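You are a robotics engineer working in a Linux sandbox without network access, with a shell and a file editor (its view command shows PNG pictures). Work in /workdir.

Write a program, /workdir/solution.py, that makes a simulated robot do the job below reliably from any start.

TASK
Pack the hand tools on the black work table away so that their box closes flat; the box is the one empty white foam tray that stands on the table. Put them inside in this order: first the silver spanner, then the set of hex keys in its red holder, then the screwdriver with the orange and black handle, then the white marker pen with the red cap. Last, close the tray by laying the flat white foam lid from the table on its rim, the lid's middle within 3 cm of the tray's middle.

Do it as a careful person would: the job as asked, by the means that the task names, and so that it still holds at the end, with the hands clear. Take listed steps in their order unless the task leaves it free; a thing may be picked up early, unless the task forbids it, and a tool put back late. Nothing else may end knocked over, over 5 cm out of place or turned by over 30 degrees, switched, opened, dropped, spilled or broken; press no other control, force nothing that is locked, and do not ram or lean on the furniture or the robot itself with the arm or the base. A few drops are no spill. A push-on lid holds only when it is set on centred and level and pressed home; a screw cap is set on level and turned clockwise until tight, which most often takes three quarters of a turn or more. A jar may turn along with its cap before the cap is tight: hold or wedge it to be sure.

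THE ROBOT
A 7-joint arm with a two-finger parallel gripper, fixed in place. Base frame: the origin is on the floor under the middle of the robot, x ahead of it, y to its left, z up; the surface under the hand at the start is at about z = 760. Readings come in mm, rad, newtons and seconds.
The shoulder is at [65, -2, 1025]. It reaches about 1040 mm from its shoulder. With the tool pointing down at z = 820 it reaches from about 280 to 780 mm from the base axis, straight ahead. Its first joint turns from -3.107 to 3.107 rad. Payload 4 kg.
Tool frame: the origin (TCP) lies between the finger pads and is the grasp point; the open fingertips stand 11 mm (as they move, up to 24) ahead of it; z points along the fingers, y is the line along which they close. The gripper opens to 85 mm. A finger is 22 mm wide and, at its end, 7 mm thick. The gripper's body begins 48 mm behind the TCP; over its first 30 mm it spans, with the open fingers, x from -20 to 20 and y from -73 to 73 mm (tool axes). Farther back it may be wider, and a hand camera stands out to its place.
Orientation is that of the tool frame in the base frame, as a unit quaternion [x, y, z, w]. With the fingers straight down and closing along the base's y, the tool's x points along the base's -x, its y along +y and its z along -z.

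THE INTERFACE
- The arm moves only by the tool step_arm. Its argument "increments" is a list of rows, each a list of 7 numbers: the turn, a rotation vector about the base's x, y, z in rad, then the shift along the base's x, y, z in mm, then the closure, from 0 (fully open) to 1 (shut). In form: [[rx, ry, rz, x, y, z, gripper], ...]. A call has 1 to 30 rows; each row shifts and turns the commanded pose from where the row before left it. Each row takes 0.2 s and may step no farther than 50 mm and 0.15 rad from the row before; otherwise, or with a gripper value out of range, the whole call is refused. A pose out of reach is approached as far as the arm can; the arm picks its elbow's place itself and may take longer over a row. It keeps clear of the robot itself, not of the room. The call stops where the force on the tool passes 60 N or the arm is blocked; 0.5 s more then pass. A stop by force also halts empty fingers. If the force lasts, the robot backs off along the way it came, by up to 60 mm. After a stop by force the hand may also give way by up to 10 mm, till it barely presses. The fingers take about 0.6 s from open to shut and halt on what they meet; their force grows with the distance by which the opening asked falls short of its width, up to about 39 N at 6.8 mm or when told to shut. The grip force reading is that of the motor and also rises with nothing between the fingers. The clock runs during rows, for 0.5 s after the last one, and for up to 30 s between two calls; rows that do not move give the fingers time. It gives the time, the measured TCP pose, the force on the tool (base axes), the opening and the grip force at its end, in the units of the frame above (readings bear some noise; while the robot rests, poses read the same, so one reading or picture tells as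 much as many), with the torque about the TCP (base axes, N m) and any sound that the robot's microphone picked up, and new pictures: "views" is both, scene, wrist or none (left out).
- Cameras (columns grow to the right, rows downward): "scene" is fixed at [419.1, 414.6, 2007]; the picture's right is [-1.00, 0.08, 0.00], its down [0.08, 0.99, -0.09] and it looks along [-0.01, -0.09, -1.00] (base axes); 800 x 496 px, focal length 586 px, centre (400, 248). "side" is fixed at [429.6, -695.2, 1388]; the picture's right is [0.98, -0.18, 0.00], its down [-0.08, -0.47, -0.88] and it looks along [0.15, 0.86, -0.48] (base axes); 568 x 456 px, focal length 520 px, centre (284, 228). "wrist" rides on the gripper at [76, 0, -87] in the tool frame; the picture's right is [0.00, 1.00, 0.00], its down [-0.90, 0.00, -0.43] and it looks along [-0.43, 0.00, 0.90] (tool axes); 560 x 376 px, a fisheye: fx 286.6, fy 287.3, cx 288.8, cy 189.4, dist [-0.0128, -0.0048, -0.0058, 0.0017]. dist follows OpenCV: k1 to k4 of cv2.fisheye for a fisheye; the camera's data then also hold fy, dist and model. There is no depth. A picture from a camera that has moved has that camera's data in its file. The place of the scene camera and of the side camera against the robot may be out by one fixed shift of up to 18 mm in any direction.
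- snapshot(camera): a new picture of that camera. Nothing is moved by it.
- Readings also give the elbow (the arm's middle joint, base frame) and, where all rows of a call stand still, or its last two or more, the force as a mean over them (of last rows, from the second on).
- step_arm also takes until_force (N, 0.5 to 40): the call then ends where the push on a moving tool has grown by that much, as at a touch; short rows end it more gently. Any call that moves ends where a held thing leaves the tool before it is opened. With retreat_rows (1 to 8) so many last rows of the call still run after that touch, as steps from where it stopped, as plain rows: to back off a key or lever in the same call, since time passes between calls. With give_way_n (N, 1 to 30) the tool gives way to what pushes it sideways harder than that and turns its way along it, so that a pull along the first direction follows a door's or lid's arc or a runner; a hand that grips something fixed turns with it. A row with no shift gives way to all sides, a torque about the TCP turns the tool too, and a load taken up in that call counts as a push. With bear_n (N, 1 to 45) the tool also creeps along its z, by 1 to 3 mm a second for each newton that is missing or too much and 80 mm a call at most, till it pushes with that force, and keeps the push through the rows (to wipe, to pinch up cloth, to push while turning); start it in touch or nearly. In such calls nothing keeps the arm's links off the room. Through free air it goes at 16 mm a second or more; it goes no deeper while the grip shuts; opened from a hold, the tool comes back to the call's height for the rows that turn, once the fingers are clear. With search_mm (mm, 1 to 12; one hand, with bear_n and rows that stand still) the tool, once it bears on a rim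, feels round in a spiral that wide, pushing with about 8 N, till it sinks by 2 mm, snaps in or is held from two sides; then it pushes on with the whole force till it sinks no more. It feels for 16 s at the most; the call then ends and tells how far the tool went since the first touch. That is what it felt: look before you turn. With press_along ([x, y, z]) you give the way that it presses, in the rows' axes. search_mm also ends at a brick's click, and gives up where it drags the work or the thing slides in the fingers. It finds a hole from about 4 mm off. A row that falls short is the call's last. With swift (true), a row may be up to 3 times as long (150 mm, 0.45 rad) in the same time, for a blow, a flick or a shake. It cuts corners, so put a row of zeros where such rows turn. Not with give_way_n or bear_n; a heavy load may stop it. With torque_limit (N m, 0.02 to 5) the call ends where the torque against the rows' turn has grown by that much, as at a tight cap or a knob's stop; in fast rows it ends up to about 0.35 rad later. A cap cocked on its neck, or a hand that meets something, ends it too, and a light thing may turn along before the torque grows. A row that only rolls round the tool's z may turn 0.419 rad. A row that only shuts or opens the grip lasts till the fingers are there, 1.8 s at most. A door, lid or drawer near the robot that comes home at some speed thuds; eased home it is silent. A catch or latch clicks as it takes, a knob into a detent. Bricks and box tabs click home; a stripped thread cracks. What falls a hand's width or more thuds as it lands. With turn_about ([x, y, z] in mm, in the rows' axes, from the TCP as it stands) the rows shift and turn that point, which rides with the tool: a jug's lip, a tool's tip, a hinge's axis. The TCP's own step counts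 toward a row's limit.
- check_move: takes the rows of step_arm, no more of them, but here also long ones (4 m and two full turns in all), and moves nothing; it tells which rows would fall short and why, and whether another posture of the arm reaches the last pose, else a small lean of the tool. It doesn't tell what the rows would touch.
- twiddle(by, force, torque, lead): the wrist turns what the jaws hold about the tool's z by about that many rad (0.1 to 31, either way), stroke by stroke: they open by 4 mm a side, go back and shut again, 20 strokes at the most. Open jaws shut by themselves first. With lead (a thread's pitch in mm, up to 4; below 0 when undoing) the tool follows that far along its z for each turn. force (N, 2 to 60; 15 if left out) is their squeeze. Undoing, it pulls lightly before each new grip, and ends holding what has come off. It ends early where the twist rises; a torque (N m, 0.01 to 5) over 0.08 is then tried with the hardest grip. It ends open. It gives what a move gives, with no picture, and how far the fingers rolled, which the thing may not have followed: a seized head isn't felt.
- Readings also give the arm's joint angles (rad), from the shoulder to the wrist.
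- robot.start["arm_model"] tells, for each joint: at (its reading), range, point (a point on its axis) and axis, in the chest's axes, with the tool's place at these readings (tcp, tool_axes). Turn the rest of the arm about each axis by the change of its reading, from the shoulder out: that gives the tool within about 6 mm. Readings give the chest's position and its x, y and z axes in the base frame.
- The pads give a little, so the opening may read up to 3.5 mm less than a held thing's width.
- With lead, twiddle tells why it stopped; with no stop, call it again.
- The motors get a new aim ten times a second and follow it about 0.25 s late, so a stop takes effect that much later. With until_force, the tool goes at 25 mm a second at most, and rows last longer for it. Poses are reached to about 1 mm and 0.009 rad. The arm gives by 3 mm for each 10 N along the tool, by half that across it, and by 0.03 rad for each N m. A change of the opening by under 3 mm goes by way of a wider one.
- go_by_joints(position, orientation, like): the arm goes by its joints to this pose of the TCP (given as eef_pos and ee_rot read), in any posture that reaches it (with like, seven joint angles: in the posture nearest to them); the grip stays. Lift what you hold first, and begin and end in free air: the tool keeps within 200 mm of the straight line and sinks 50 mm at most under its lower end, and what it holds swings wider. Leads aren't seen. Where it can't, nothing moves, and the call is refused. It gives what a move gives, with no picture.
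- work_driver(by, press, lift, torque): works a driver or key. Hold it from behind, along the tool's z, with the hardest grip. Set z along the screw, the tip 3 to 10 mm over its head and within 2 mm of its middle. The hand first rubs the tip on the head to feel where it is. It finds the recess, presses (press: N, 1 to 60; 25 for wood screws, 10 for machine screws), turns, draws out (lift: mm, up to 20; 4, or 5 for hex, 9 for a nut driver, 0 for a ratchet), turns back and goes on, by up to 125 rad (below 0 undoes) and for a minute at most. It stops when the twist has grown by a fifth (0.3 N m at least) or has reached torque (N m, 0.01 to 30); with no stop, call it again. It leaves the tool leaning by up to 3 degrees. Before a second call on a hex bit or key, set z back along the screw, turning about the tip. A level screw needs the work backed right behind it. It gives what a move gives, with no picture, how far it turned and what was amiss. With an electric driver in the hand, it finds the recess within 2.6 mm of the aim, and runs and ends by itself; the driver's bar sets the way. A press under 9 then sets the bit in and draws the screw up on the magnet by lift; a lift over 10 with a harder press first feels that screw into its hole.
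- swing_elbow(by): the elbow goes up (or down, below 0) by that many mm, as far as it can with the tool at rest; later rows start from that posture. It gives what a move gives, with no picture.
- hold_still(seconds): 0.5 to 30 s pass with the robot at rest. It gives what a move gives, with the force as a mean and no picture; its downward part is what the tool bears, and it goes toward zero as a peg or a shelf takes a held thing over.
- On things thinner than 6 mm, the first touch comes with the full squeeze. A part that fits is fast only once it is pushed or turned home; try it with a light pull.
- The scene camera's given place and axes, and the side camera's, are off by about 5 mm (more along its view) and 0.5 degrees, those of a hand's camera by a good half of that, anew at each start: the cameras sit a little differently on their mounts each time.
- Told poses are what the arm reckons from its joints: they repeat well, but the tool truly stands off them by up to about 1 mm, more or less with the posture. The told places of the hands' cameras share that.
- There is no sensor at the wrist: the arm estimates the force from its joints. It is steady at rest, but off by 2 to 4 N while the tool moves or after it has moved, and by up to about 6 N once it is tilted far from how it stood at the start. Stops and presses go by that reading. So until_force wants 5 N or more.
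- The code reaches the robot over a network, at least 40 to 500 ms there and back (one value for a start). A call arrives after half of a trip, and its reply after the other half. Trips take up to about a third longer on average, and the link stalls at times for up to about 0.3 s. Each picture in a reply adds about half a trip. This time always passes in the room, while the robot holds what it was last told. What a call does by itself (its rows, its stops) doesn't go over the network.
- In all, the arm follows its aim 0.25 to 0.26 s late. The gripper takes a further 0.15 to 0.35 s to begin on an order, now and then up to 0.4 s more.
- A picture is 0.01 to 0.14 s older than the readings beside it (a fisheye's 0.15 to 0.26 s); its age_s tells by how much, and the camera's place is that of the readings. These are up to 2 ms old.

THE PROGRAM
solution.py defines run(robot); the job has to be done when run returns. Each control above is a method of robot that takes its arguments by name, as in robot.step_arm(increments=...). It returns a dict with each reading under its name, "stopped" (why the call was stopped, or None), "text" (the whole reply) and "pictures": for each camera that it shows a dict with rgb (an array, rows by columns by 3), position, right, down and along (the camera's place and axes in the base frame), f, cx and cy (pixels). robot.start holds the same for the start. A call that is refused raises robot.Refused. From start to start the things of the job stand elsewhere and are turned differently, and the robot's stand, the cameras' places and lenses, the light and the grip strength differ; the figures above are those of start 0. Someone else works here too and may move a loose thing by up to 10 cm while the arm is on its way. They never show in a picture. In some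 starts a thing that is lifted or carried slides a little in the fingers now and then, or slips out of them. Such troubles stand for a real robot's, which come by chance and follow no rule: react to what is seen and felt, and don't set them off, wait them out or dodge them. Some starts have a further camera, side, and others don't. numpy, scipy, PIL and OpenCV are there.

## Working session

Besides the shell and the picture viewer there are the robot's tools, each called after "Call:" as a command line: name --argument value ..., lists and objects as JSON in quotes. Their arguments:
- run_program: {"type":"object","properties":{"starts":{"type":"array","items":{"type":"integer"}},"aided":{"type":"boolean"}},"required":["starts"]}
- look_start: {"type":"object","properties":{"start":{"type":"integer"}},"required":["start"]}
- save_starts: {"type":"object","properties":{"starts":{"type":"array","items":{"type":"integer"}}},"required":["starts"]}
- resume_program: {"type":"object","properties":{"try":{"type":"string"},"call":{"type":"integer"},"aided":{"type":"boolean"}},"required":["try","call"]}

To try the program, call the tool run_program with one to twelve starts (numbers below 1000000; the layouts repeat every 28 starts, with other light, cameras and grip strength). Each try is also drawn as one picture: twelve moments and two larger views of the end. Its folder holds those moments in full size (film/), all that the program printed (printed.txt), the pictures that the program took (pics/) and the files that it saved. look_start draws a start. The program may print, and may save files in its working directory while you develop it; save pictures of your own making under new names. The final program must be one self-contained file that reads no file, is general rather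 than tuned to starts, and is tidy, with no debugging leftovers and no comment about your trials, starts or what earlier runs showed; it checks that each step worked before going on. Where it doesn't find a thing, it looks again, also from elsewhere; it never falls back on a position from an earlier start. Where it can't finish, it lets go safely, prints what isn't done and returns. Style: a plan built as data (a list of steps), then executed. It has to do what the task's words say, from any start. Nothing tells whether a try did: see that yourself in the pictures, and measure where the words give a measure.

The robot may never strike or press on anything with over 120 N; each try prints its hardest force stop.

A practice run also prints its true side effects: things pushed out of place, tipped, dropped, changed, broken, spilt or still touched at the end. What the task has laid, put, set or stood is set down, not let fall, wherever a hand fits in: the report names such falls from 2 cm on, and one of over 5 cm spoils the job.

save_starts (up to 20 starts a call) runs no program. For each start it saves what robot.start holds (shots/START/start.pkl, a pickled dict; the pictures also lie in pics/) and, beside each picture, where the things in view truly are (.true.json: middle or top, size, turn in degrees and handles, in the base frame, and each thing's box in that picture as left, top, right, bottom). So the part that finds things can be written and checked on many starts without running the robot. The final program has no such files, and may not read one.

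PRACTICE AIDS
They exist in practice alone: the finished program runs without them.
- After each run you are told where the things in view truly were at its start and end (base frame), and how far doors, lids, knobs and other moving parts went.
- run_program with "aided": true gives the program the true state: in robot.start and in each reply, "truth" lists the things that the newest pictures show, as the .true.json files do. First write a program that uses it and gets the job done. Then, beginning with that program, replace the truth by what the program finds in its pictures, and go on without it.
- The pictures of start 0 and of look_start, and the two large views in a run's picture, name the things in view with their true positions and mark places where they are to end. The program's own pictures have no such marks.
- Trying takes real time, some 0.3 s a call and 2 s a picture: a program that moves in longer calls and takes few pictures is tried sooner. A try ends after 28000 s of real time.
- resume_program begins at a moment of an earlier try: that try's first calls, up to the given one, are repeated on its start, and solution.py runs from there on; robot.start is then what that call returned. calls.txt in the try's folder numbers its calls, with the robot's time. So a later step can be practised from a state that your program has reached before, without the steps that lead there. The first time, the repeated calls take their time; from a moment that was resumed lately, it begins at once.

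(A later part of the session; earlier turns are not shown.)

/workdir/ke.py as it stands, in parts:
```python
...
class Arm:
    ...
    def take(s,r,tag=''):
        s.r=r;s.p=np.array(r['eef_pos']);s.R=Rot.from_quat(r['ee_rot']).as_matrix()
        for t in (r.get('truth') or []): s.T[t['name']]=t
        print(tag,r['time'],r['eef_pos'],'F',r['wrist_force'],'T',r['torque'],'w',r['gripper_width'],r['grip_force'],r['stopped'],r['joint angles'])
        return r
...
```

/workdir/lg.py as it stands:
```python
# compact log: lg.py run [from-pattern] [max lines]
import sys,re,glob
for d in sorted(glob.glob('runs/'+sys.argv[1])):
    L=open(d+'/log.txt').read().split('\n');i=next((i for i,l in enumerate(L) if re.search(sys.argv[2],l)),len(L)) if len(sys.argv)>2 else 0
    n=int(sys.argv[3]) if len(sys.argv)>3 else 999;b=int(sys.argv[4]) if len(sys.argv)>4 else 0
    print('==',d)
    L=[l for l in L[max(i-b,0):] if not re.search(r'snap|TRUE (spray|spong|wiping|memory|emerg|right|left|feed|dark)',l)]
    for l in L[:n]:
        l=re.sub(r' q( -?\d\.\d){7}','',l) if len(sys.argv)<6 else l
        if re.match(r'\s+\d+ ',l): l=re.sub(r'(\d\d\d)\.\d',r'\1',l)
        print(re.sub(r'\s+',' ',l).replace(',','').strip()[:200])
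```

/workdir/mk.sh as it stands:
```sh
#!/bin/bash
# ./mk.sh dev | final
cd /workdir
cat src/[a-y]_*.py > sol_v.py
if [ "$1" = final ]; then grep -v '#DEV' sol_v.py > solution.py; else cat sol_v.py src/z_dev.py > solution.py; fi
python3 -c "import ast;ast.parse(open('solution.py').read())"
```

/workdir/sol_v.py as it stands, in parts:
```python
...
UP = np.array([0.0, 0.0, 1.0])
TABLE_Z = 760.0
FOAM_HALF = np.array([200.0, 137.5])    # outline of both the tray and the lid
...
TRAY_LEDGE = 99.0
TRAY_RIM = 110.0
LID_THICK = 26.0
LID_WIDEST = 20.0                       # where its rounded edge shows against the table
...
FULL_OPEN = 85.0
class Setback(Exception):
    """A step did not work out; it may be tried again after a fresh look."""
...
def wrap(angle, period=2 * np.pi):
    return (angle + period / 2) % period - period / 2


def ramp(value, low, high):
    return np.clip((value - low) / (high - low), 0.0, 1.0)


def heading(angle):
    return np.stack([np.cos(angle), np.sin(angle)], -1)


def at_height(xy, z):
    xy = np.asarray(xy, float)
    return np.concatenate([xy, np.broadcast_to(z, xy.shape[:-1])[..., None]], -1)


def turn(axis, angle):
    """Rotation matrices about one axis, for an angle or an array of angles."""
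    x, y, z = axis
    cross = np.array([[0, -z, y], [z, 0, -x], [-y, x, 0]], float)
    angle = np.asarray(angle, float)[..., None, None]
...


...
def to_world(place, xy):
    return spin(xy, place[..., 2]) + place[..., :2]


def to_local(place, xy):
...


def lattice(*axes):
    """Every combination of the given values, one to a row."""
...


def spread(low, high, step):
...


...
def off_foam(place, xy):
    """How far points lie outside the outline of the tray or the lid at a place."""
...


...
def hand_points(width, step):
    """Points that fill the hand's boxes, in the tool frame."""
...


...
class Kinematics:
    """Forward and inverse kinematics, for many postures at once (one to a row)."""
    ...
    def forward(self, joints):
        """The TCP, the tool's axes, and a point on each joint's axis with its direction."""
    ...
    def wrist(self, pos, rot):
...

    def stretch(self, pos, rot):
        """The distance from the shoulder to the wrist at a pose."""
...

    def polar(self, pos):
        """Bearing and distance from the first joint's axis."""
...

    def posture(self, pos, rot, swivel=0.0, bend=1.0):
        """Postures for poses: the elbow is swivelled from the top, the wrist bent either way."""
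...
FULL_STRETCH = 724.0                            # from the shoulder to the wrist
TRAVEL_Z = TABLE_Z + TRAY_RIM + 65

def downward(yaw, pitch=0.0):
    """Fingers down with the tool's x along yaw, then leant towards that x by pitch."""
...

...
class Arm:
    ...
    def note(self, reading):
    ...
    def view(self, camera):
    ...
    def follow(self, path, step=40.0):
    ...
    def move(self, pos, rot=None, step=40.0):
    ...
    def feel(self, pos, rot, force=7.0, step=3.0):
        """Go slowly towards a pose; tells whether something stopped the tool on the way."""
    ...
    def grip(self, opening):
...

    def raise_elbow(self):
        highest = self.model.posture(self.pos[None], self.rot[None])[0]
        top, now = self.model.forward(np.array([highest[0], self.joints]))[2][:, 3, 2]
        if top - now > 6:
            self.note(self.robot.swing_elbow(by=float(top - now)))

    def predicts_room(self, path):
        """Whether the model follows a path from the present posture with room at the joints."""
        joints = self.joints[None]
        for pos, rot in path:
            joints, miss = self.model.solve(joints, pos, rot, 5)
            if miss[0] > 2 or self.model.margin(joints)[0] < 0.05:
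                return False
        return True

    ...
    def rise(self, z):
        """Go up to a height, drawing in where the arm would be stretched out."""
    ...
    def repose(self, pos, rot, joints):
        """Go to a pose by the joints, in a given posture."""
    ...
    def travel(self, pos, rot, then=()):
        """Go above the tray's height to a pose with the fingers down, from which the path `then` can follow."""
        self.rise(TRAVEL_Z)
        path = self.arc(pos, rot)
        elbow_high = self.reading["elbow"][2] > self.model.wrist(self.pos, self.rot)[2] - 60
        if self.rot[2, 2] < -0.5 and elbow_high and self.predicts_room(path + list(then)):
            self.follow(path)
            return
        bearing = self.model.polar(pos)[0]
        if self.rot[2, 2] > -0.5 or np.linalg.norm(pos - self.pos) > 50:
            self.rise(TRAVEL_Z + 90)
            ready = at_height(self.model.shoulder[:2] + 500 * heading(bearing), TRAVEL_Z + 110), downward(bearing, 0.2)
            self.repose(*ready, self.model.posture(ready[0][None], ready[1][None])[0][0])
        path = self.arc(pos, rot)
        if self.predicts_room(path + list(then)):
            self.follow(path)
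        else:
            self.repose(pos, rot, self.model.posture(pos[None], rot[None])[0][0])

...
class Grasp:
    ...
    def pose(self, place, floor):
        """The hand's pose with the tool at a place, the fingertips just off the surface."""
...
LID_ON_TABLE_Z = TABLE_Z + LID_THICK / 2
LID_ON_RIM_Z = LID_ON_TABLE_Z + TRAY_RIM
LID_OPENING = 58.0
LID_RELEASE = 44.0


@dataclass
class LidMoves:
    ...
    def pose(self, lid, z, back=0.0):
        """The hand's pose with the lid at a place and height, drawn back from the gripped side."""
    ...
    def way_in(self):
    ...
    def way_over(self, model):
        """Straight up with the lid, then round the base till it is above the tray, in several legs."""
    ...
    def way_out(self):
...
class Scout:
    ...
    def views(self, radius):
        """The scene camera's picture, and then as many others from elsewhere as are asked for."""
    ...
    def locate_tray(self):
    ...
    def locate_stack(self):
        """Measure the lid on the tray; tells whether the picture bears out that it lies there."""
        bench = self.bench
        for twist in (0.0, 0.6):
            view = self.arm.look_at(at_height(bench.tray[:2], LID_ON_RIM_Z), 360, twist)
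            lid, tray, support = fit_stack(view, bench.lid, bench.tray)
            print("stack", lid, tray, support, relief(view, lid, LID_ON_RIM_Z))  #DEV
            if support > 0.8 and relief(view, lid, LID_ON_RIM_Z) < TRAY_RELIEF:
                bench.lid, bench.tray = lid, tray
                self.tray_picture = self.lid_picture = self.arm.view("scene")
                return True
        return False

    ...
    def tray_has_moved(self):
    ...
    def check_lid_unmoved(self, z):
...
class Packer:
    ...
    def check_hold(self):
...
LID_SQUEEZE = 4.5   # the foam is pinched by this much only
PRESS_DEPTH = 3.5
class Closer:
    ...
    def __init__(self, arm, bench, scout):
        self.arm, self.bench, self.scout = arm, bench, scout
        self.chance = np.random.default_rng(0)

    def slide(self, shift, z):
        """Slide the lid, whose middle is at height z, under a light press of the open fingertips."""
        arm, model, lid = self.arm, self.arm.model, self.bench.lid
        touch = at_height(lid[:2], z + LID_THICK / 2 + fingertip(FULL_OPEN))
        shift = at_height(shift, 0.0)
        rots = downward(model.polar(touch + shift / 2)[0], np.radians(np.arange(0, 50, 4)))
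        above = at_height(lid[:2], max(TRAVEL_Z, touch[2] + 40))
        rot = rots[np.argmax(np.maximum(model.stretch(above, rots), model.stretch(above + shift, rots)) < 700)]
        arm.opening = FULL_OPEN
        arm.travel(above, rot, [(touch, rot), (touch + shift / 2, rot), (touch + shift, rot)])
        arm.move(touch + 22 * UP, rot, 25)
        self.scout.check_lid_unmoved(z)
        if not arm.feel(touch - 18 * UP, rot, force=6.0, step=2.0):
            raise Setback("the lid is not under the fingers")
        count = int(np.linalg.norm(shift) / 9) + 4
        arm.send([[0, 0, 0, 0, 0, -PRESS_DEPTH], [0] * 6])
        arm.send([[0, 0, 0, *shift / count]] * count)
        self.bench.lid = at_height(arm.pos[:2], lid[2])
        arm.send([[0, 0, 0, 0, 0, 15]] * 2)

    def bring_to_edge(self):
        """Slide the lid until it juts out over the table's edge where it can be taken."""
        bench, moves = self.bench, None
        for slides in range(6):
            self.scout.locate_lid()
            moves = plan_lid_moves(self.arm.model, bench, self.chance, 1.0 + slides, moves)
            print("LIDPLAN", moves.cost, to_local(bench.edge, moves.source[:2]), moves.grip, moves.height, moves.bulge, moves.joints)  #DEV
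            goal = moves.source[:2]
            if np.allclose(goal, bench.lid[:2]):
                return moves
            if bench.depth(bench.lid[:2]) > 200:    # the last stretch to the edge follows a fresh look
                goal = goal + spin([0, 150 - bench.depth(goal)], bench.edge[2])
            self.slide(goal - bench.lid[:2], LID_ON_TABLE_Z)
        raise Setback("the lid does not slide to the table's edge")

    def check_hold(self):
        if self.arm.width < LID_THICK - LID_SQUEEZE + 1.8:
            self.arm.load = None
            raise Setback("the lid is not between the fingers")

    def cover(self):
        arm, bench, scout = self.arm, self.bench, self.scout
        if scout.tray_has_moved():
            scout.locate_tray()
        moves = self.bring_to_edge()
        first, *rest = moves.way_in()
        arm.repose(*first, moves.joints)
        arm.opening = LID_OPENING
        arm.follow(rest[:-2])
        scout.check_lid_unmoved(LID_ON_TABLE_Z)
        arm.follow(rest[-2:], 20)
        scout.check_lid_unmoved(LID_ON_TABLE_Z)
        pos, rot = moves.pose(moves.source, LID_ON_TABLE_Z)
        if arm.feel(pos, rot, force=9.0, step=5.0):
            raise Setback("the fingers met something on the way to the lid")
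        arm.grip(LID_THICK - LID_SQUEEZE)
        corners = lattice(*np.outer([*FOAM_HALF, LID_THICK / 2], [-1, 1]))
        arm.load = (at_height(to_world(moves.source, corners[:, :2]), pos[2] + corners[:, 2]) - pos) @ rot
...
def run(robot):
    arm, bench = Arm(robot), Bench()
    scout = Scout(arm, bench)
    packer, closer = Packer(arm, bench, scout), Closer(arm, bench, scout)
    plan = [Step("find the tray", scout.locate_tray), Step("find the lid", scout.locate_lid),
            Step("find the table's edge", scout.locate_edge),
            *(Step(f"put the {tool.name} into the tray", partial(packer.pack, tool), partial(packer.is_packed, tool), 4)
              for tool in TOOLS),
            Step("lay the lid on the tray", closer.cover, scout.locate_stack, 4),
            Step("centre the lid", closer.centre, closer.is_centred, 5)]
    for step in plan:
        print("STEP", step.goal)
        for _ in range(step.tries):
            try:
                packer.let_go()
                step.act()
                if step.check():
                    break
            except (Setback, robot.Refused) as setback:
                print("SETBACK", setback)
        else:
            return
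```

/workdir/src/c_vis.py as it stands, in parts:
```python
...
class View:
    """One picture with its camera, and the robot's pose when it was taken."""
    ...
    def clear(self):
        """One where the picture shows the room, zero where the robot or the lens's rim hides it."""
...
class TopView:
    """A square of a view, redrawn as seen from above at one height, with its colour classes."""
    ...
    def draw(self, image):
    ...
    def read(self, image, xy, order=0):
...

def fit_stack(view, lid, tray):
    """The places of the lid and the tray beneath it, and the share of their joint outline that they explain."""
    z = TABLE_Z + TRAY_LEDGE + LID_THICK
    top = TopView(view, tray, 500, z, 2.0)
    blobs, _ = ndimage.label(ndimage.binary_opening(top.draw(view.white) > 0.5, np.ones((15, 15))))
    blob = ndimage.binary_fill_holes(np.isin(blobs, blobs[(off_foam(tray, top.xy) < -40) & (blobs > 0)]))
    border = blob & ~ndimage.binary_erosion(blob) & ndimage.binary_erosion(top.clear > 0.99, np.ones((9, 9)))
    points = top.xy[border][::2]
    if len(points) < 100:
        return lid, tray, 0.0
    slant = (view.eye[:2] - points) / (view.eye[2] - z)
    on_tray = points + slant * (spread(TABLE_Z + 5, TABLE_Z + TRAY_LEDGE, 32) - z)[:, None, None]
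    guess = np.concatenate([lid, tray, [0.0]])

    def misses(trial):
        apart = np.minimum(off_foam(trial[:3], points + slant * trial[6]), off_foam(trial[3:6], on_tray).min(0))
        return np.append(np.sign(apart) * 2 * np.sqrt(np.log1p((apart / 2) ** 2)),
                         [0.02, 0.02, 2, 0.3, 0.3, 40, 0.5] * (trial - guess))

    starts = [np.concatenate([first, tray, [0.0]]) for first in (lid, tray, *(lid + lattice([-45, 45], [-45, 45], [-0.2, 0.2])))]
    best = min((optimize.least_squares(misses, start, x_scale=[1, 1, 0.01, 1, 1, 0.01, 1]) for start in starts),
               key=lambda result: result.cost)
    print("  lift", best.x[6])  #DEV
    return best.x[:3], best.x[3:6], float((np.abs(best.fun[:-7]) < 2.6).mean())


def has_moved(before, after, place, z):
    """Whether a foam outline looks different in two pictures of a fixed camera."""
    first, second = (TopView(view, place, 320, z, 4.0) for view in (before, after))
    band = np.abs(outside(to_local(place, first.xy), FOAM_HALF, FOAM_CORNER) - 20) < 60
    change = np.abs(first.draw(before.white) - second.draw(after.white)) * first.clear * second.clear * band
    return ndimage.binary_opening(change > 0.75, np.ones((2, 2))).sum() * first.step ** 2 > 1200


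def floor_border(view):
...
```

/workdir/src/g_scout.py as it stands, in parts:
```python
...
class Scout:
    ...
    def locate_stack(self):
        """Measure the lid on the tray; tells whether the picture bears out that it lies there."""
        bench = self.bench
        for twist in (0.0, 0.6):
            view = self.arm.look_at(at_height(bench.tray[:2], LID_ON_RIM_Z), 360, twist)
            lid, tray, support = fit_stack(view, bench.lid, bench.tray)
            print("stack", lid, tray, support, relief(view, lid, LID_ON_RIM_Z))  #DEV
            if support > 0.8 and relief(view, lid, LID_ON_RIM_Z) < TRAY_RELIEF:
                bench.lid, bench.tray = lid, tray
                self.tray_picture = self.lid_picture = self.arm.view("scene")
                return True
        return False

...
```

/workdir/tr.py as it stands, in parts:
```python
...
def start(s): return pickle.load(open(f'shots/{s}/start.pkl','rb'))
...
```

```bash
cd /workdir && python3 - <<'E'
p='src/c_vis.py';s=open(p).read()
a=s.index("def fit_stack");b=s.index("def has_moved")
s=s[:a]+'''def fit_stack(view, lid, tray):
    """The places of the lid and the tray beneath it, and how far the white shape strays from their outline."""
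    z = TABLE_Z + TRAY_RIM + LID_WIDEST
    top = TopView(view, tray, 480, z, 2.0)
    seen, white = ndimage.binary_erosion(top.clear > 0.99, iterations=3), top.draw(view.white)
    depths = (spread(TABLE_Z + TRAY_LEDGE, TABLE_Z, 33) - z)[:, None, None]
    guess = np.concatenate([lid, tray, [0.0]])

    def distances(trial, xy):
        """From what has to be white, and from what may be: the tray's sides and hollow can lie in shade."""
        slant = (view.eye[:2] - xy) / (view.eye[2] - z)
        to_lid, to_tray = off_foam(trial[:3], xy + slant * trial[6]), off_foam(trial[3:6], xy + slant * (depths + trial[6]))
        return np.minimum(to_lid, np.abs(to_tray[0] + 9) - 9), np.minimum(to_lid, to_tray.min(0))

    def fit(start, chosen, blur):
        xy, found = top.xy[chosen], cv2.GaussianBlur(white, (0, 0), blur / 4)[chosen]

        def misses(trial):
            least, most = (ramp(distance, blur, -blur) for distance in distances(trial, xy))
            return np.append(found - np.clip(found, least, most), [0.002, 0.002, 0.2, 0.02, 0.02, 4, 0.2] * (trial - guess))

        return optimize.least_squares(misses, start, x_scale=[1, 1, 0.01, 1, 1, 0.01, 1], ftol=1e-4, max_nfev=40)

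    sparse = seen & (np.indices(seen.shape) % 6 == 0).all(0)
    shifts = lattice([0, -70, 70], [0, -70, 70], [0])
    best = min((fit(guess + [*shift, *shift, 0], sparse, 16.0) for shift in shifts), key=lambda result: result.cost)
    least, most = distances(best.x, top.xy.reshape(-1, 2))
    band = seen & ((least > -20) & (most < 20)).reshape(seen.shape)
    best = fit(best.x, band, 3.0)
    print("  lift", best.x[6])  #DEV
    return best.x[:3], best.x[3:6], 40 * float((np.abs(best.fun[:-7]) > 0.6).mean())


'''+s[b:]
open(p,'w').write(s)

p='src/d_arm.py';s=open(p).read()
a=s.index("    def raise_elbow");b=s.index("    def predicts_room")
s=s[:a]+'''    def elbow_sag(self):
        """How far the elbow is below its highest place for the present pose."""
        highest = self.model.posture(self.pos[None], self.rot[None])[0][0]
        top, now = self.model.forward(np.array([highest, self.joints]))[2][:, 3, 2]
        return float(top - now)

    def raise_elbow(self):
        if self.elbow_sag() > 6:
            self.note(self.robot.swing_elbow(by=self.elbow_sag()))

'''+s[b:]
s=s.replace('''        elbow_high = self.reading["elbow"][2] > self.model.wrist(self.pos, self.rot)[2] - 60
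        if self.rot[2, 2] < -0.5 and elbow_high and''','''        if self.rot[2, 2] < -0.5 and self.elbow_sag() < 80 and''')
open(p,'w').write(s)

p='src/g_scout.py';s=open(p).read()
s=s.replace("lid, tray, support = fit_stack","lid, tray, stray = fit_stack").replace('lid, tray, support, relief','lid, tray, stray, relief').replace("if support > 0.8 and relief","if stray < 2.0 and relief")
open(p,'w').write(s)

p='src/f_lid.py';s=open(p).read()
s+='''def plan_push(model, bench):
    """A push with the fingertips on a side of the lid that juts out over the tray: from, to and the tool's axes."""
    lid, tray = bench.lid, bench.tray
    askew = wrap(lid[2] - tray[2], np.pi)
    pushes = []
    for quarter, lean in product(range(4), np.radians(np.arange(0, 46, 5))):
        side = at_height(tray[:2], tray[2] + quarter * np.pi / 2)
        depth, half = np.roll(FOAM_HALF, quarter)
        out, aside = to_local(side, lid[:2])
        lever = np.clip(-askew * LID_GYRATION ** 2 / max(out, 1.0), 80 - half, half - 80)   # off centre, it turns the lid
        jut = out + depth * (1 / np.cos(askew) - 1) - lever * np.tan(askew)
        flush, outward = to_world(side, [depth, aside + lever]), at_height(heading(side[2]), 0.0)

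        bearing = model.polar(flush)[0]
        rot = turn(UP, bearing) @ turn((0, -1, 0), lean) @ downward(wrap(side[2] - bearing, np.pi))
        rot = turn(UP, wrap(side[2] + np.pi / 2 - np.arctan2(rot[1, 1], rot[0, 1]), np.pi)) @ rot
        opening = min(FULL_OPEN, 13 / (abs(rot[2, 1]) + 1e-6))     # so that both tips are at the lid's height
        hand = hand_points(opening, 6) @ rot.T
        z = TABLE_Z + TRAY_RIM + 3 - hand[:, 2].min()
        lead = -(hand[z + hand[:, 2] < TABLE_Z + TRAY_RIM + LID_THICK] @ outward).min()
        end = at_height(flush, z) + lead * outward
        begin = end + (jut + 15 + 50 * abs(askew)) * outward
        if jut > 4 and model.stretch(np.array([begin, end]) + 40 * UP, rot).max() < FULL_STRETCH - 8:
            pushes.append((jut - 10 * lean, begin, end, rot, opening))
    if not pushes:
        raise Setback("the side of the lid that juts out is beyond reach")
    return max(pushes, key=lambda push: push[0])[1:]


'''
s=s.replace("LID_RELEASE = 44.0\n","LID_RELEASE = 44.0\nLID_GYRATION = 160.0\n")
open(p,'w').write(s)

p='src/i_close.py';s=open(p).read()
a=s.index("    def cover(self):")
s=s[:a]+'''    def take(self, moves):
        arm = self.arm
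        first, *rest = moves.way_in()
        arm.repose(*first, moves.joints)
        arm.opening, self.way_clear = LID_OPENING, [first]
        for leg in (rest[:-2], rest[-2:]):
            arm.follow(leg, 25)
            self.scout.check_lid_unmoved(LID_ON_TABLE_Z)
        self.way_clear = moves.way_in()[::-1]
        pos, rot = moves.pose(moves.source, LID_ON_TABLE_Z)
        if arm.feel(pos, rot, force=9.0, step=5.0):
            raise Setback("the fingers met something on the way to the lid")
        arm.grip(LID_THICK - LID_SQUEEZE)
        corners = lattice(*np.outer([*FOAM_HALF, LID_THICK / 2], [-1, 1]))
        arm.load = (at_height(to_world(moves.source, corners[:, :2]), pos[2] + corners[:, 2]) - pos) @ rot
        self.trail = [(pos, rot)]
        self.check_hold()

    def cover(self):
        arm, scout = self.arm, self.scout
        if scout.tray_has_moved():
            scout.locate_tray()
        moves = self.bring_to_edge()
        self.take(moves)
        for index, leg in enumerate(moves.way_over(arm.model)):
            if index:
                arm.raise_elbow()
            arm.follow(leg, 25)
            self.trail += leg
            self.check_hold()
        if scout.tray_has_moved():
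            raise Setback("the tray is no longer where it was")
        arm.feel(*moves.pose(moves.target, LID_ON_RIM_Z - 1), step=4.0)
        self.check_hold()
        if arm.pos[2] > LID_ON_RIM_Z + 8:
            raise Setback("the lid met something above the rim")
        self.bench.lid, self.trail, self.way_clear = moves.target, [], moves.way_out()
        self.let_go()

    def let_go(self):
        """Take a held lid back the way it came and lay it down; then draw the hand clear."""
        arm = self.arm
        if self.trail:
            while len(self.trail) > 1:
                arm.follow(self.trail[:0:-1][:3], 25)
                del self.trail[max(1, len(self.trail) - 3):]
            arm.feel(*self.trail.pop())
        if self.way_clear:
            arm.grip(max(arm.opening, LID_RELEASE))
            arm.load = None
            (first, *rest), self.way_clear = self.way_clear, []
            arm.move(*first, 10)
            arm.follow(rest or [first])

    def centre(self):
        arm = self.arm
        begin, end, rot, arm.opening = plan_push(arm.model, self.bench)
        arm.travel(begin + 40 * UP, rot, [(begin, rot), (end, rot)])
        self.scout.check_lid_unmoved(LID_ON_RIM_Z)
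        if not arm.feel(begin, rot, step=5.0):
            arm.feel(end, rot)
            shift = arm.pos - begin
            self.bench.lid = self.bench.lid + at_height(shift[:2] * (1 - 15 / np.linalg.norm(end - begin)), 0.0)
            arm.move(arm.pos - 8 * shift / np.linalg.norm(shift))
        arm.rise(begin[2] + 40)

    def is_centred(self):
        bench = self.bench
        return (self.scout.locate_stack() and np.linalg.norm(bench.lid[:2] - bench.tray[:2]) < 10
                and abs(wrap(bench.lid[2] - bench.tray[2], np.pi)) < 0.06)


'''
s=s.replace('''        self.chance = np.random.default_rng(0)
''','''        self.chance = np.random.default_rng(0)
        self.trail = []         # the poses that the held lid has passed
        self.way_clear = []     # the poses that take the level hand into the open
''').replace("            self.arm.load = None\n            raise Setback(\"the lid is not between","            if len(self.trail) > 1:\n                self.way_clear = []\n            self.arm.load, self.trail = None, []\n            raise Setback(\"the lid is not between")
s=s.replace("def slide(self, shift, z):","def slide(self, shift, press):").replace("Slide the lid, whose middle is at height z, under","Slide the lid on the table under").replace("z + LID_THICK / 2 + fingertip","TABLE_Z + LID_THICK + fingertip").replace("max(TRAVEL_Z, touch[2] + 40)","TRAVEL_Z").replace("check_lid_unmoved(z)","check_lid_unmoved(LID_ON_TABLE_Z)").replace("-PRESS_DEPTH]","-press]").replace("bench.lid[:2], LID_ON_TABLE_Z)","bench.lid[:2], PRESS_DEPTH + 0.8 * slides)")
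open(p,'w').write(s)
p='src/j_run.py';s=open(p).read()
s=s.replace("                packer.let_go()\n","                packer.let_go()\n                closer.let_go()\n")
open(p,'w').write(s)
E
./mk.sh; cat > t6.py <<'E'
from sol_v import *;from vw import views;from tr import start;import time,sys
np.set_printoptions(precision=2,suppress=True)
k=Kinematics(start(0));P=lambda t,d=0:np.array([t[0],t[1],np.radians(t[3]-d)])
for d in('009_start3','009_start0','012_start0','013_start3'):
    for n,c,p,r,T in [x for x in views('runs/'+d) if x[1]=='wrist' and x[4]['foam lid'][2]>870][:3]:
        v=View(p,r,k);L,Y=P(T['foam lid']),P(T['rim of the white tray'],1)
        for e in(np.zeros(3),np.array([70,-60,0])):
            t0=time.time();l,y,s=fit_stack(v,L+e+[8,-8,.05],Y+e);print(d,n,(L-Y)[:2],l-L,y-Y,round(s,2),round(time.time()-t0,1))
E
python3 t6.py | paste - - | cut -c1-14,26-
```

```text
  lift 5.33074009_start3 148 [-44.  26.] [-1.32  0.96 -0.01] [-0.7   0.68 -0.01] 0.62 0.8
  lift 5.32925009_start3 148 [-44.  26.] [-1.32  0.96 -0.01] [-0.7   0.67 -0.01] 0.62 0.7
  lift 5.16949009_start3 160 [-39.  26.] [-1.23  0.26  0.  ] [-0.56  0.36 -0.01] 0.59 0.7
  lift 5.16763009_start3 160 [-39.  26.] [-1.23  0.26  0.  ] [-0.57  0.35 -0.01] 0.58 0.5
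  lift 4.65881009_start3 172 [-44.  12.] [-1.52 -0.66 -0.  ] [-0.49  0.26 -0.01] 0.18 0.7
  lift 4.65708009_start3 172 [-44.  12.] [-1.52 -0.66 -0.  ] [-0.49  0.25 -0.01] 0.19 0.6
  lift 9.94519009_start0 148 [-34. -34.] [ 1.38 -1.1   0.  ] [ 1.96 -0.07  0.  ] 0.05 0.7
  lift 9.94508009_start0 148 [-34. -34.] [ 1.38 -1.1   0.  ] [ 1.97 -0.08  0.  ] 0.05 0.8
  lift 9.67135009_start0 160 [-26. -27.] [1. 0. 0.] [2.03 0.42 0.  ] 0.05 0.7
  lift 9.66975009_start0 160 [-26. -27.] [1. 0. 0.] [2.06 0.39 0.  ] 0.05 1.0
  lift 9.88473009_start0 172 [ -7. -26.] [ 2.   -1.19  0.  ] [ 2.08 -0.01  0.  ] 0.12 0.8
  lift 9.88746009_start0 172 [ -7. -26.] [ 2.   -1.19  0.  ] [ 2.1  -0.04  0.  ] 0.05 0.7
  lift 8.8249112_start0 15 [0. 0.] [ 0.83 -0.15  0.  ] [25.12 -3.6   0.  ] 0.12 0.5
  lift 8.83299012_start0 15 [0. 0.] [ 0.83 -0.16  0.  ] [25.12 -3.6   0.  ] 0.12 0.8
  lift 4.24245013_start3 15 [1. 4.] [-0.32  0.34 -0.  ] [-17.08  -1.96   0.02] 0.09 0.5
  lift 4.50758	013_start3 15 [1. 4.] [-0.59  0.17 -0.  ] [  4.01 -15.14   0.02] 0.11 0.9
```

```bash
cd /workdir && python3 - <<'E'
p='src/c_vis.py';s=open(p).read()
s=s.replace("[0.002, 0.002, 0.2, 0.02, 0.02, 4, 0.2] * (trial - guess))","[0.1, 0.1, 10, 8, 8, 1200, 8] * (trial - guess) / blur ** 2)")
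s=s.replace("z = TABLE_Z + TRAY_RIM + LID_WIDEST\n","z = TABLE_Z + TRAY_RIM + LID_THICK\n")
open(p,'w').write(s)
E
sed -i 's/LID_ON_RIM_Z), 360, twist/LID_ON_RIM_Z), 420, twist/' src/g_scout.py
./mk.sh; python3 t6.py | grep -v lift | cut -c12-
```

```text
148 [-44.  26.] [-1.28  0.83 -0.01] [ 2.3   1.07 -0.01] 0.69 0.6
148 [-44.  26.] [-1.24  0.79 -0.01] [ 72.32 -56.39   0.01] 1.03 1.6
160 [-39.  26.] [-1.26  0.21  0.  ] [ 2.69  0.29 -0.01] 0.63 0.6
160 [-39.  26.] [-1.24  0.19  0.  ] [ 71.57 -57.56   0.  ] 0.95 0.9
172 [-44.  12.] [-1.52 -0.73 -0.  ] [ 2.88  0.51 -0.01] 0.27 0.6
172 [-44.  12.] [-1.41 -0.71 -0.  ] [ 71.54 -57.61   0.  ] 0.62 1.2
148 [-34. -34.] [ 1.48 -1.07  0.  ] [3.18 2.11 0.  ] 0.12 0.6
148 [-34. -34.] [ 0.15 -0.4  -0.01] [ 66.61 -59.36   0.  ] 2.0 1.1
160 [-26. -27.] [1.05 0.03 0.  ] [3.41 2.65 0.  ] 0.09 0.5
160 [-26. -27.] [ 0.53  0.53 -0.01] [ 67.2  -59.41   0.  ] 1.84 1.0
172 [ -7. -26.] [ 2.   -1.16  0.  ] [2.76 2.87 0.  ] 0.08 0.6
172 [ -7. -26.] [-6.08  1.88 -0.01] [ 50.89 -38.14  -0.01] 3.91 1.7
15 [0. 0.] [ 1.4  -0.63  0.  ] [0. 0. 0.] 0.13 0.5
15 [0. 0.] [0.95 0.05 0.  ] [ 70.23 -59.77   0.  ] 0.33 1.2
15 [1. 4.] [-0.82 -0.23 -0.  ] [0. 0. 0.] 0.12 0.5
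15 [1. 4.] [-0.83 -0.17 -0.  ] [ 70.02 -59.96   0.  ] 0.36 0.9
```

Call:
run_program --starts '[1,2,4,5,7,8,10,15]' --aided true

```text
start 1: the program ran to its end; ended at 395 s after 222 calls; force stops 0; side effects: spanner tipped; spanner was dropped, not set down; spanner was let fall 6 cm into its place; picture: runs/014_start1/film.png
truly, at the start (base frame, mm): spanner middle [304.0, 489.0, 764.0], turned -130.0 degrees; tray near top [581.0, 586.0, 781.0], turned 137.0 degrees; hex key set middle [163.0, 487.0, 774.0], turned -128.0 degrees; cross screwdriver middle [377.0, 284.0, 775.0], turned 57.0 degrees; marker pen middle [527.0, 266.0, 769.0], turned 163.0 degrees; foam lid middle [791.0, 6.0, 773.0], turned -45.0 degrees; rim of the white tray top [581.0, 586.0, 870.0], turned 138.0 degrees
truly, at the end (base frame, mm): spanner middle [478.0, 678.0, 785.0], turned -141.0 degrees; tray near top [581.0, 586.0, 781.0], turned 137.0 degrees; hex key set middle [163.0, 487.0, 774.0], turned -128.0 degrees; cross screwdriver middle [377.0, 284.0, 775.0], turned 57.0 degrees; marker pen middle [527.0, 266.0, 769.0], turned 163.0 degrees; foam lid middle [791.0, 6.0, 773.0], turned -45.0 degrees; rim of the white tray top [581.0, 586.0, 870.0], turned 138.0 degrees; white tray middle [581.0, 586.0, 815.0], turned 137.0 degrees; emergency stop middle [608.0, 926.0, 868.0], slid to 0.0 (shut 0.0, open 8.0); wiping cloth middle [336.0, 814.0, 761.0], its own corners [[207.0, 817.0, 761.0], [328.0, 688.0, 761.0], [458.0, 809.0, 761.0], [337.0, 938.0, 761.0]], 100% lying open; sponge middle [215.0, 711.0, 776.0]; right feed button middle [556.0, 960.0, 839.0], slid to -0.0 (shut 0.0, open 4.0)
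truly, parts that move: spray bottle trigger turns from 0 (shut) to 20 (open) degrees: -0 at the start, -0 to -0 on the way, -0 at the end; emergency stop slides from 0 (shut) to 8 (open) mm: 0 at the start, 0 to 0 on the way, 0 at the end; right feed button slides from 0 (shut) to 4 (open) mm: -0 at the start, -0 to -0 on the way, -0 at the end; left feed button slides from 0 (shut) to 4 (open) mm: -0 at the start, -0 to -0 on the way, -0 at the end; load button slides from 0 (shut) to 4 (open) mm: -0 at the start, -0 to -0 on the way, -0 at the end; feed direction switch turns from 0 (shut) to 60 (open) degrees: 0 at the start, 0 to 0 on the way, 0 at the end

start 2: the program ran to its end; ended at 374 s after 184 calls; force stops 0; side effects: none; picture: runs/014_start2/film.png
truly, at the start (base frame, mm): spanner middle [94.0, 513.0, 764.0], turned 10.0 degrees; tray near top [522.0, 654.0, 781.0], turned 136.0 degrees; hex key set middle [341.0, 519.0, 774.0], turned 101.0 degrees; cross screwdriver middle [503.0, 226.0, 775.0], turned 18.0 degrees; marker pen middle [450.0, 371.0, 769.0], turned -71.0 degrees; foam lid middle [779.0, 108.0, 773.0], turned -45.0 degrees; rim of the white tray top [522.0, 654.0, 870.0], turned 137.0 degrees
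truly, at the end (base frame, mm): spanner middle [600.0, 577.0, 785.0], turned 45.0 degrees; hex key set middle [441.0, 731.0, 795.0], turned 46.0 degrees; cross screwdriver middle [550.0, 719.0, 796.0], turned 123.0 degrees; marker pen middle [513.0, 663.0, 790.0], turned -84.0 degrees; foam lid middle [524.0, 659.0, 883.0], turned -44.0 degrees; rim of the white tray top [522.0, 654.0, 870.0], turned 137.0 degrees; white tray middle [522.0, 654.0, 815.0], turned 136.0 degrees
truly, parts that move: spray bottle trigger turns from 0 (shut) to 20 (open) degrees: -0 at the start, -0 to -0 on the way, -0 at the end; emergency stop slides from 0 (shut) to 8 (open) mm: 0 at the start, 0 to 0 on the way, 0 at the end; right feed button slides from 0 (shut) to 4 (open) mm: -0 at the start, -0 to -0 on the way, -0 at the end; left feed button slides from 0 (shut) to 4 (open) mm: -0 at the start, -0 to -0 on the way, -0 at the end; feed direction switch turns from 0 (shut) to 60 (open) degrees: 0 at the start, 0 to 0 on the way, 0 at the end

start 4: the program ran to its end; ended at 295 s after 160 calls; force stops 0; side effects: none; picture: runs/014_start4/film.png
truly, at the start (base frame, mm): spanner middle [156.0, 412.0, 764.0], turned 91.0 degrees; tray near top [565.0, 538.0, 781.0], turned -45.0 degrees; hex key set middle [342.0, 475.0, 774.0], turned 7.0 degrees; cross screwdriver middle [417.0, 290.0, 775.0], turned 45.0 degrees; marker pen middle [725.0, 303.0, 769.0], turned 98.0 degrees; foam lid middle [576.0, 100.0, 773.0], turned -45.0 degrees; rim of the white tray top [565.0, 538.0, 870.0], turned -44.0 degrees
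truly, at the end (base frame, mm): spanner middle [512.0, 589.0, 785.0], turned 85.0 degrees; hex key set middle [623.0, 451.0, 795.0], turned 35.0 degrees; cross screwdriver middle [616.0, 580.0, 796.0], turned 130.0 degrees; marker pen middle [560.0, 541.0, 790.0], turned 95.0 degrees; foam lid middle [568.0, 540.0, 883.0], turned -45.0 degrees; rim of the white tray top [566.0, 538.0, 870.0], turned -44.0 degrees; white tray middle [566.0, 538.0, 815.0], turned -45.0 degrees
truly, parts that move: spray bottle trigger turns from 0 (shut) to 20 (open) degrees: -0 at the start, -0 to -0 on the way, -0 at the end; emergency stop slides from 0 (shut) to 8 (open) mm: 0 at the start, 0 to 0 on the way, 0 at the end; feed direction switch turns from 0 (shut) to 60 (open) degrees: 0 at the start, 0 to 0 on the way, 0 at the end

start 5: the program ran to its end; ended at 384 s after 173 calls; force stops 0; side effects: none; picture: runs/014_start5/film.png
truly, at the start (base frame, mm): spanner middle [200.0, 602.0, 764.0], turned 44.0 degrees; tray near top [592.0, 606.0, 781.0], turned 51.0 degrees; hex key set middle [188.0, 470.0, 774.0], turned -1.0 degrees; cross screwdriver middle [376.0, 355.0, 775.0], turned -146.0 degrees; marker pen middle [370.0, 185.0, 769.0], turned 96.0 degrees; foam lid middle [798.0, 65.0, 773.0], turned -45.0 degrees; rim of the white tray top [592.0, 606.0, 870.0], turned 52.0 degrees
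truly, at the end (base frame, mm): spanner middle [506.0, 603.0, 785.0], turned 51.0 degrees; tray near top [592.0, 606.0, 781.0], turned 51.0 degrees; hex key set middle [606.0, 671.0, 795.0], turned 69.0 degrees; cross screwdriver middle [644.0, 589.0, 796.0], turned -117.0 degrees; marker pen middle [559.0, 545.0, 790.0], turned 52.0 degrees; foam lid middle [591.0, 609.0, 883.0], turned 50.0 degrees; rim of the white tray top [592.0, 606.0, 870.0], turned 52.0 degrees; white tray middle [592.0, 606.0, 815.0], turned 51.0 degrees
truly, parts that move: spray bottle trigger turns from 0 (shut) to 20 (open) degrees: -0 at the start, -0 to -0 on the way, -0 at the end; emergency stop slides from 0 (shut) to 8 (open) mm: 0 at the start, 0 to 0 on the way, 0 at the end; right feed button slides from 0 (shut) to 4 (open) mm: -0 at the start, -0 to -0 on the way, -0 at the end; left feed button slides from 0 (shut) to 4 (open) mm: -0 at the start, -0 to -0 on the way, -0 at the end; feed direction switch turns from 0 (shut) to 60 (open) degrees: 0 at the start, 0 to 0 on the way, 0 at the end; dark guide wheel turns from 0 (shut) to 360 (open) degrees: 0 at the start, 0 to 0 on the way, 0 at the end; load button slides from 0 (shut) to 4 (open) mm: -0 at the start, -0 to -0 on the way, -0 at the end

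start 7: the program ran to its end; ended at 380 s after 204 calls; force stops 0; side effects: none; picture: runs/014_start7/film.png
truly, at the start (base frame, mm): spanner middle [104.0, 584.0, 764.0], turned -66.0 degrees; tray near top [577.0, 614.0, 781.0], turned -127.0 degrees; hex key set middle [141.0, 421.0, 774.0], turned -44.0 degrees; cross screwdriver middle [293.0, 258.0, 775.0], turned 150.0 degrees; marker pen middle [488.0, 262.0, 769.0], turned -31.0 degrees; foam lid middle [781.0, 120.0, 773.0], turned -45.0 degrees; rim of the white tray top [577.0, 614.0, 870.0], turned -125.0 degrees
truly, at the end (base frame, mm): spanner middle [594.0, 532.0, 785.0], turned -127.0 degrees; tray near top [577.0, 614.0, 781.0], turned -127.0 degrees; hex key set middle [634.0, 648.0, 795.0], turned -142.0 degrees; cross screwdriver middle [541.0, 657.0, 796.0], turned -127.0 degrees; marker pen middle [535.0, 562.0, 790.0], turned 53.0 degrees; foam lid middle [580.0, 620.0, 883.0], turned -127.0 degrees; rim of the white tray top [577.0, 614.0, 870.0], turned -125.0 degrees; white tray middle [577.0, 614.0, 815.0], turned -127.0 degrees
truly, parts that move: spray bottle trigger turns from 0 (shut) to 20 (open) degrees: -0 at the start, -0 to -0 on the way, -0 at the end; emergency stop slides from 0 (shut) to 8 (open) mm: 0 at the start, 0 to 0 on the way, 0 at the end; right feed button slides from 0 (shut) to 4 (open) mm: -0 at the start, -0 to -0 on the way, -0 at the end; feed direction switch turns from 0 (shut) to 60 (open) degrees: 0 at the start, 0 to 0 on the way, 0 at the end; left feed button slides from 0 (shut) to 4 (open) mm: -0 at the start, -0 to -0 on the way, -0 at the end; dark guide wheel turns from 0 (shut) to 360 (open) degrees: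 0 at the start, 0 to 0 on the way, 0 at the end; load button slides from 0 (shut) to 4 (open) mm: -0 at the start, -0 to -0 on the way, -0 at the end

start 8: the program ran to its end; ended at 307 s after 172 calls; force stops 0; side effects: none; picture: runs/014_start8/film.png
truly, at the start (base frame, mm): spanner middle [175.0, 627.0, 764.0], turned 133.0 degrees; tray near top [524.0, 614.0, 781.0], turned -45.0 degrees; hex key set middle [162.0, 564.0, 774.0], turned 135.0 degrees; cross screwdriver middle [418.0, 274.0, 775.0], turned 48.0 degrees; marker pen middle [547.0, 243.0, 769.0], turned 52.0 degrees; foam lid middle [863.0, 123.0, 773.0], turned -45.0 degrees; rim of the white tray top [524.0, 614.0, 870.0], turned -44.0 degrees
truly, at the end (base frame, mm): spanner middle [442.0, 694.0, 785.0], turned 46.0 degrees; hex key set middle [492.0, 647.0, 795.0], turned 45.0 degrees; cross screwdriver middle [592.0, 635.0, 796.0], turned 123.0 degrees; marker pen middle [559.0, 589.0, 789.0], turned 95.0 degrees; foam lid middle [525.0, 614.0, 883.0], turned -45.0 degrees; rim of the white tray top [524.0, 614.0, 870.0], turned -44.0 degrees; white tray middle [524.0, 614.0, 815.0], turned -45.0 degrees
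truly, parts that move: spray bottle trigger turns from 0 (shut) to 20 (open) degrees: -0 at the start, -0 to -0 on the way, -0 at the end

start 10: the program ran to its end; ended at 95 s after 59 calls; force stops 0; side effects: hex key set is still touched; picture: runs/014_start10/film.png
truly, at the start (base frame, mm): spanner middle [216.0, 528.0, 764.0], turned -37.0 degrees; tray near top [596.0, 579.0, 781.0], turned -161.0 degrees; hex key set middle [277.0, 335.0, 774.0], turned -143.0 degrees; cross screwdriver middle [356.0, 303.0, 775.0], turned 38.0 degrees; marker pen middle [382.0, 176.0, 769.0], turned -40.0 degrees; foam lid middle [655.0, 41.0, 773.0], turned -45.0 degrees; rim of the white tray top [596.0, 579.0, 870.0], turned -159.0 degrees
truly, at the end (base frame, mm): spanner middle [533.0, 616.0, 785.0], turned -159.0 degrees; tray near top [596.0, 579.0, 781.0], turned -161.0 degrees; hex key set middle [255.0, 328.0, 1009.0], turned -143.0 degrees; cross screwdriver middle [356.0, 303.0, 775.0], turned 38.0 degrees; marker pen middle [382.0, 176.0, 769.0], turned -40.0 degrees; foam lid middle [655.0, 41.0, 773.0], turned -45.0 degrees; rim of the white tray top [596.0, 579.0, 870.0], turned -159.0 degrees
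truly, parts that move: spray bottle trigger turns from 0 (shut) to 20 (open) degrees: -0 at the start, -0 to -0 on the way, -0 at the end; emergency stop slides from 0 (shut) to 8 (open) mm: 0 at the start, 0 to 0 on the way, 0 at the end; right feed button slides from 0 (shut) to 4 (open) mm: -0 at the start, -0 to -0 on the way, -0 at the end; left feed button slides from 0 (shut) to 4 (open) mm: -0 at the start, -0 to -0 on the way, -0 at the end; feed direction switch turns from 0 (shut) to 60 (open) degrees: 0 at the start, 0 to 0 on the way, 0 at the end

start 15: the program ran to its end; ended at 471 s after 221 calls; force stops 0; side effects: spanner tipped; picture: runs/014_start15/film.png
truly, at the start (base frame, mm): spanner middle [158.0, 448.0, 764.0], turned -37.0 degrees; tray near top [590.0, 642.0, 781.0], turned -49.0 degrees; hex key set middle [279.0, 443.0, 774.0], turned 157.0 degrees; cross screwdriver middle [417.0, 361.0, 775.0], turned 45.0 degrees; marker pen middle [488.0, 331.0, 769.0], turned -151.0 degrees; foam lid middle [777.0, 26.0, 773.0], turned -45.0 degrees; rim of the white tray top [590.0, 642.0, 870.0], turned -48.0 degrees
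truly, at the end (base frame, mm): spanner middle [601.0, 628.0, 785.0], turned 32.0 degrees; hex key set middle [562.0, 685.0, 795.0], turned -99.0 degrees; cross screwdriver middle [651.0, 648.0, 796.0], turned 119.0 degrees; marker pen middle [517.0, 743.0, 790.0], turned -138.0 degrees; foam lid middle [595.0, 639.0, 883.0], turned -49.0 degrees; rim of the white tray top [590.0, 642.0, 870.0], turned -48.0 degrees; white tray middle [590.0, 642.0, 815.0], turned -49.0 degrees
truly, parts that move: emergency stop slides from 0 (shut) to 8 (open) mm: 0 at the start, 0 to 0 on the way, 0 at the end; right feed button slides from 0 (shut) to 4 (open) mm: -0 at the start, -0 to -0 on the way, -0 at the end; feed direction switch turns from 0 (shut) to 60 (open) degrees: 0 at the start, 0 to 0 on the way, 0 at the end; left feed button slides from 0 (shut) to 4 (open) mm: -0 at the start, -0 to -0 on the way, -0 at the end
```

```bash
cd /workdir && grep SETB runs/014*/log.txt | cut -c10- | sed 's/.log.txt:SETBACK//' | uniq -c; python3 lg.py 014_start1 'PLAN span' 36 | cut -c1-110;  python3 lg.py 014_start10 'PLAN hex' 26 0 q| cut -c1-150; python3 lg.py 014_start15 'hover' 16 | cut -c1-110
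```

```text
      1 start1 the spanner is not between the fingers
      3 start1 the hand has no room to take it or to set it down
      4 start10 it found no way there; nothing moved
      1 start15 the spanner is not between the fingers
      1 start15 a move was cut short (stopped in row 9: the held thing left the tool; the commanded pose is now the measured one)
      1 start15 the spanner is not between the fingers
      1 start15 a move was cut short (stopped in row 1: the held thing left the tool; the commanded pose is now the measured one)
      1 start15 the hex key set is not between the fingers
      1 start15 a move was cut short (stopped in row 3: the held thing left the tool; the commanded pose is now the measured one)
      1 start15 the screwdriver is not between the fingers
      1 start2 the spanner is not between the fingers
      1 start7 the spanner is not between the fingers
      1 start7 a move was cut short (stopped in row 6: the held thing left the tool; the commanded pose is now the measured one)
      1 start7 the spanner is not between the fingers
== runs/014_start1
PLAN spanner 3.0 [180. 20. 0. -20.] 46.0 [490.5 675.3 3.96]
24 step 3 36.3 [280 466 935] F [-1 2 -1] w 46.1 0
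25 step 4 37.7 [279 466 853] F [-1 1 -1] w 46.1 0
26 step 1 38.4 [278 466 853] F [0 1 -2] w 46.1 0
hover [304.68 494.24 4. ] 0.8869463
28 step 2 39.6 [291 478 810] F [0 1 -1] w 46.4 0
29 step 8 uf 41.8 [296 486 790] F [0 0 -1] w 46.1 0
30 step 3 43.6 [297 486 790] F [0 1 0] w 13.1 40
TRUE spanner [302 491 764 -130 1]
31 step 3 44.7 [288 476 822] F [-1 2 -3] w 13.1 39
TRUE spanner [294 481 796 -130 1]
32 step 3 45.9 [289 476 935] F [0 2 -3] w 13.1 40
TRUE spanner [294 482 909 -130 1]
33 step 9 48.4 [488 658 934] F [0 1 0] w 13.1 40
TRUE spanner [487 669 910 -133 20]
TRUE nozzle spong [401 953 776 0 0]
TRUE load button [485 1030 839 0 0]
35 step 25 uf 51.7 [488 658 883] F [1 2 -2] w 0.0 31 stopped in row 13: the held thing left the tool; the comm
TRUE spanner [478 678 785 -141 179]
SETBACK the spanner is not between the fingers
37 step 2 52.8 [487 658 935] F [1 2 -1] w 0.0 30
38 step 9 55.2 [283 452 944] F [0 3 -2] w 85.1 0
39 step 1 55.9 [283 453 944] F [0 3 -1] w 85.1 0
see spanner [130.55 464.12 4.07] 0.55
see hex key set [163.55 499.37 3.87] 0.81
see marker pen [167.96 461.75 1.15] 0.55
42 step 13 64.3 [55.0 783 939] F [0 2 -1] w 85.1 0
TRUE lid [282 1047 923 -65 0]
TRUE ink bottle [282 1047 844 -65 0]
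43 step 1 65.9 [53.9 783 938] F [0 2 -1] w 85.1 0
see spanner [139.1 799.57 2.15] 0.51
45 step 11 69.3 [119 471 1074] F [1 2 -2] w 85.1 0
46 step 1 70.0 [120 471 1074] F [1 2 -2] w 85.1 0
48 step 11 73.2 [352 247 945] F [1 4 -1] w 85.1 0
49 step 1 74.0 [352 248 945] F [1 4 -1] w 85.1 0
see hex key set [174.9 483.19 4.02] 0.86
== runs/014_start10
PLAN hex key set 0.0 [ 0. 40. -10. 0.] 68.0 [661.27 636.78 0.86]
46 go_b 0 77.4 [217 313 934] F [-2 -2 0] w 85.2 0 q 1.6 0.2 -0.1 2.4 1.3 0.7 -2.1
47 step 4 82.8 [218 313 843] F [0 -1 0] w 68.4 0 q 0.8 1.2 -1.5 2.5 1.6 1.9 -2.6
48 step 1 83.6 [218 313 843] F [1 0 0] w 68.4 0 q 0.8 1.2 -1.5 2.5 1.6 1.9 -2.6
hover [276.72 338.94 0.65] 0.96948236
50 step 1 85.1 [238 320 823] F [-1 0 1] w 68.4 0 q 0.8 1.3 -1.4 2.5 1.7 1.9 -2.6
51 step 15 uf 88.8 [264 331 789] F [-2 0 1] w 68.4 0 q 0.7 1.2 -1.1 2.5 1.9 1.7 -2.5
52 step 3 90.7 [263 332 791] F [-2 -1 3] w 38.4 30 q 0.7 1.2 -1.2 2.5 1.9 1.7 -2.5
TRUE hex key set [276 338 775 -142 2]
53 step 3 92.0 [243 321 815] F [0 1 -1] w 36.0 30 q 0.8 1.1 -1.2 2.5 1.8 1.7 -2.6
TRUE hex key set [255 327 800 -143 9]
54 step 3 93.4 [242 322 936] F [-1 2 -3] w 36.0 30 q 0.6 0.8 -1.6 2.4 1.5 1.6 -2.2
TRUE hex key set [255 328 920 -143 9]
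55 step 3 94.7 [243 322 1025] F [-2 -3 -3] w 36.0 30 q 0.4 0.7 -1.9 2.2 1.3 1.7 -1.9
TRUE hex key set [256 328 1009 -143 9]
56 go_by_joints REFUSED it found no way there; nothing moved
SETBACK it found no way there; nothing moved
57 go_by_joints REFUSED it found no way there; nothing moved
SETBACK it found no way there; nothing moved
58 go_by_joints REFUSED it found no way there; nothing moved
SETBACK it found no way there; nothing moved
59 go_by_joints REFUSED it found no way there; nothing moved
SETBACK it found no way there; nothing moved

== runs/014_start15
hover [161.83 445.32 5.64] 0.8140562
28 step 2 52.9 [177 434 810] F [-1 1 2] w 46.0 0
29 step 8 uf 55.4 [171 437 787] F [0 0 1] w 46.0 0
30 step 3 57.6 [171 437 788] F [2 1 1] w 14.0 23
31 step 3 59.1 [181 430 821] F [0 1 -1] w 14.0 23
TRUE spanner [168 442 797 -36 1]
32 step 3 60.8 [180 430 934] F [0 -1 1] w 0.0 18
TRUE spanner [172 437 764 -33 1]
SETBACK the spanner is not between the fingers
34 step 11 64.6 [149 400 944] F [1 2 1] w 85.2 0
35 step 1 65.8 [149 400 944] F [2 2 1] w 85.2 0
see spanner [174.08 432.44 5.7 ] 0.84
see hex key set [282.46 440.32 2.74] 0.98
see screwdriver [351.77 269.39 4.16] 0.65
PLAN spanner -17.0 [180. 40. 0. 0.] 46.0 [644.67 575.09 3.86]
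37 step 15 72.7 [213 406 935] F [0 2 -1] w 46.4 0
```

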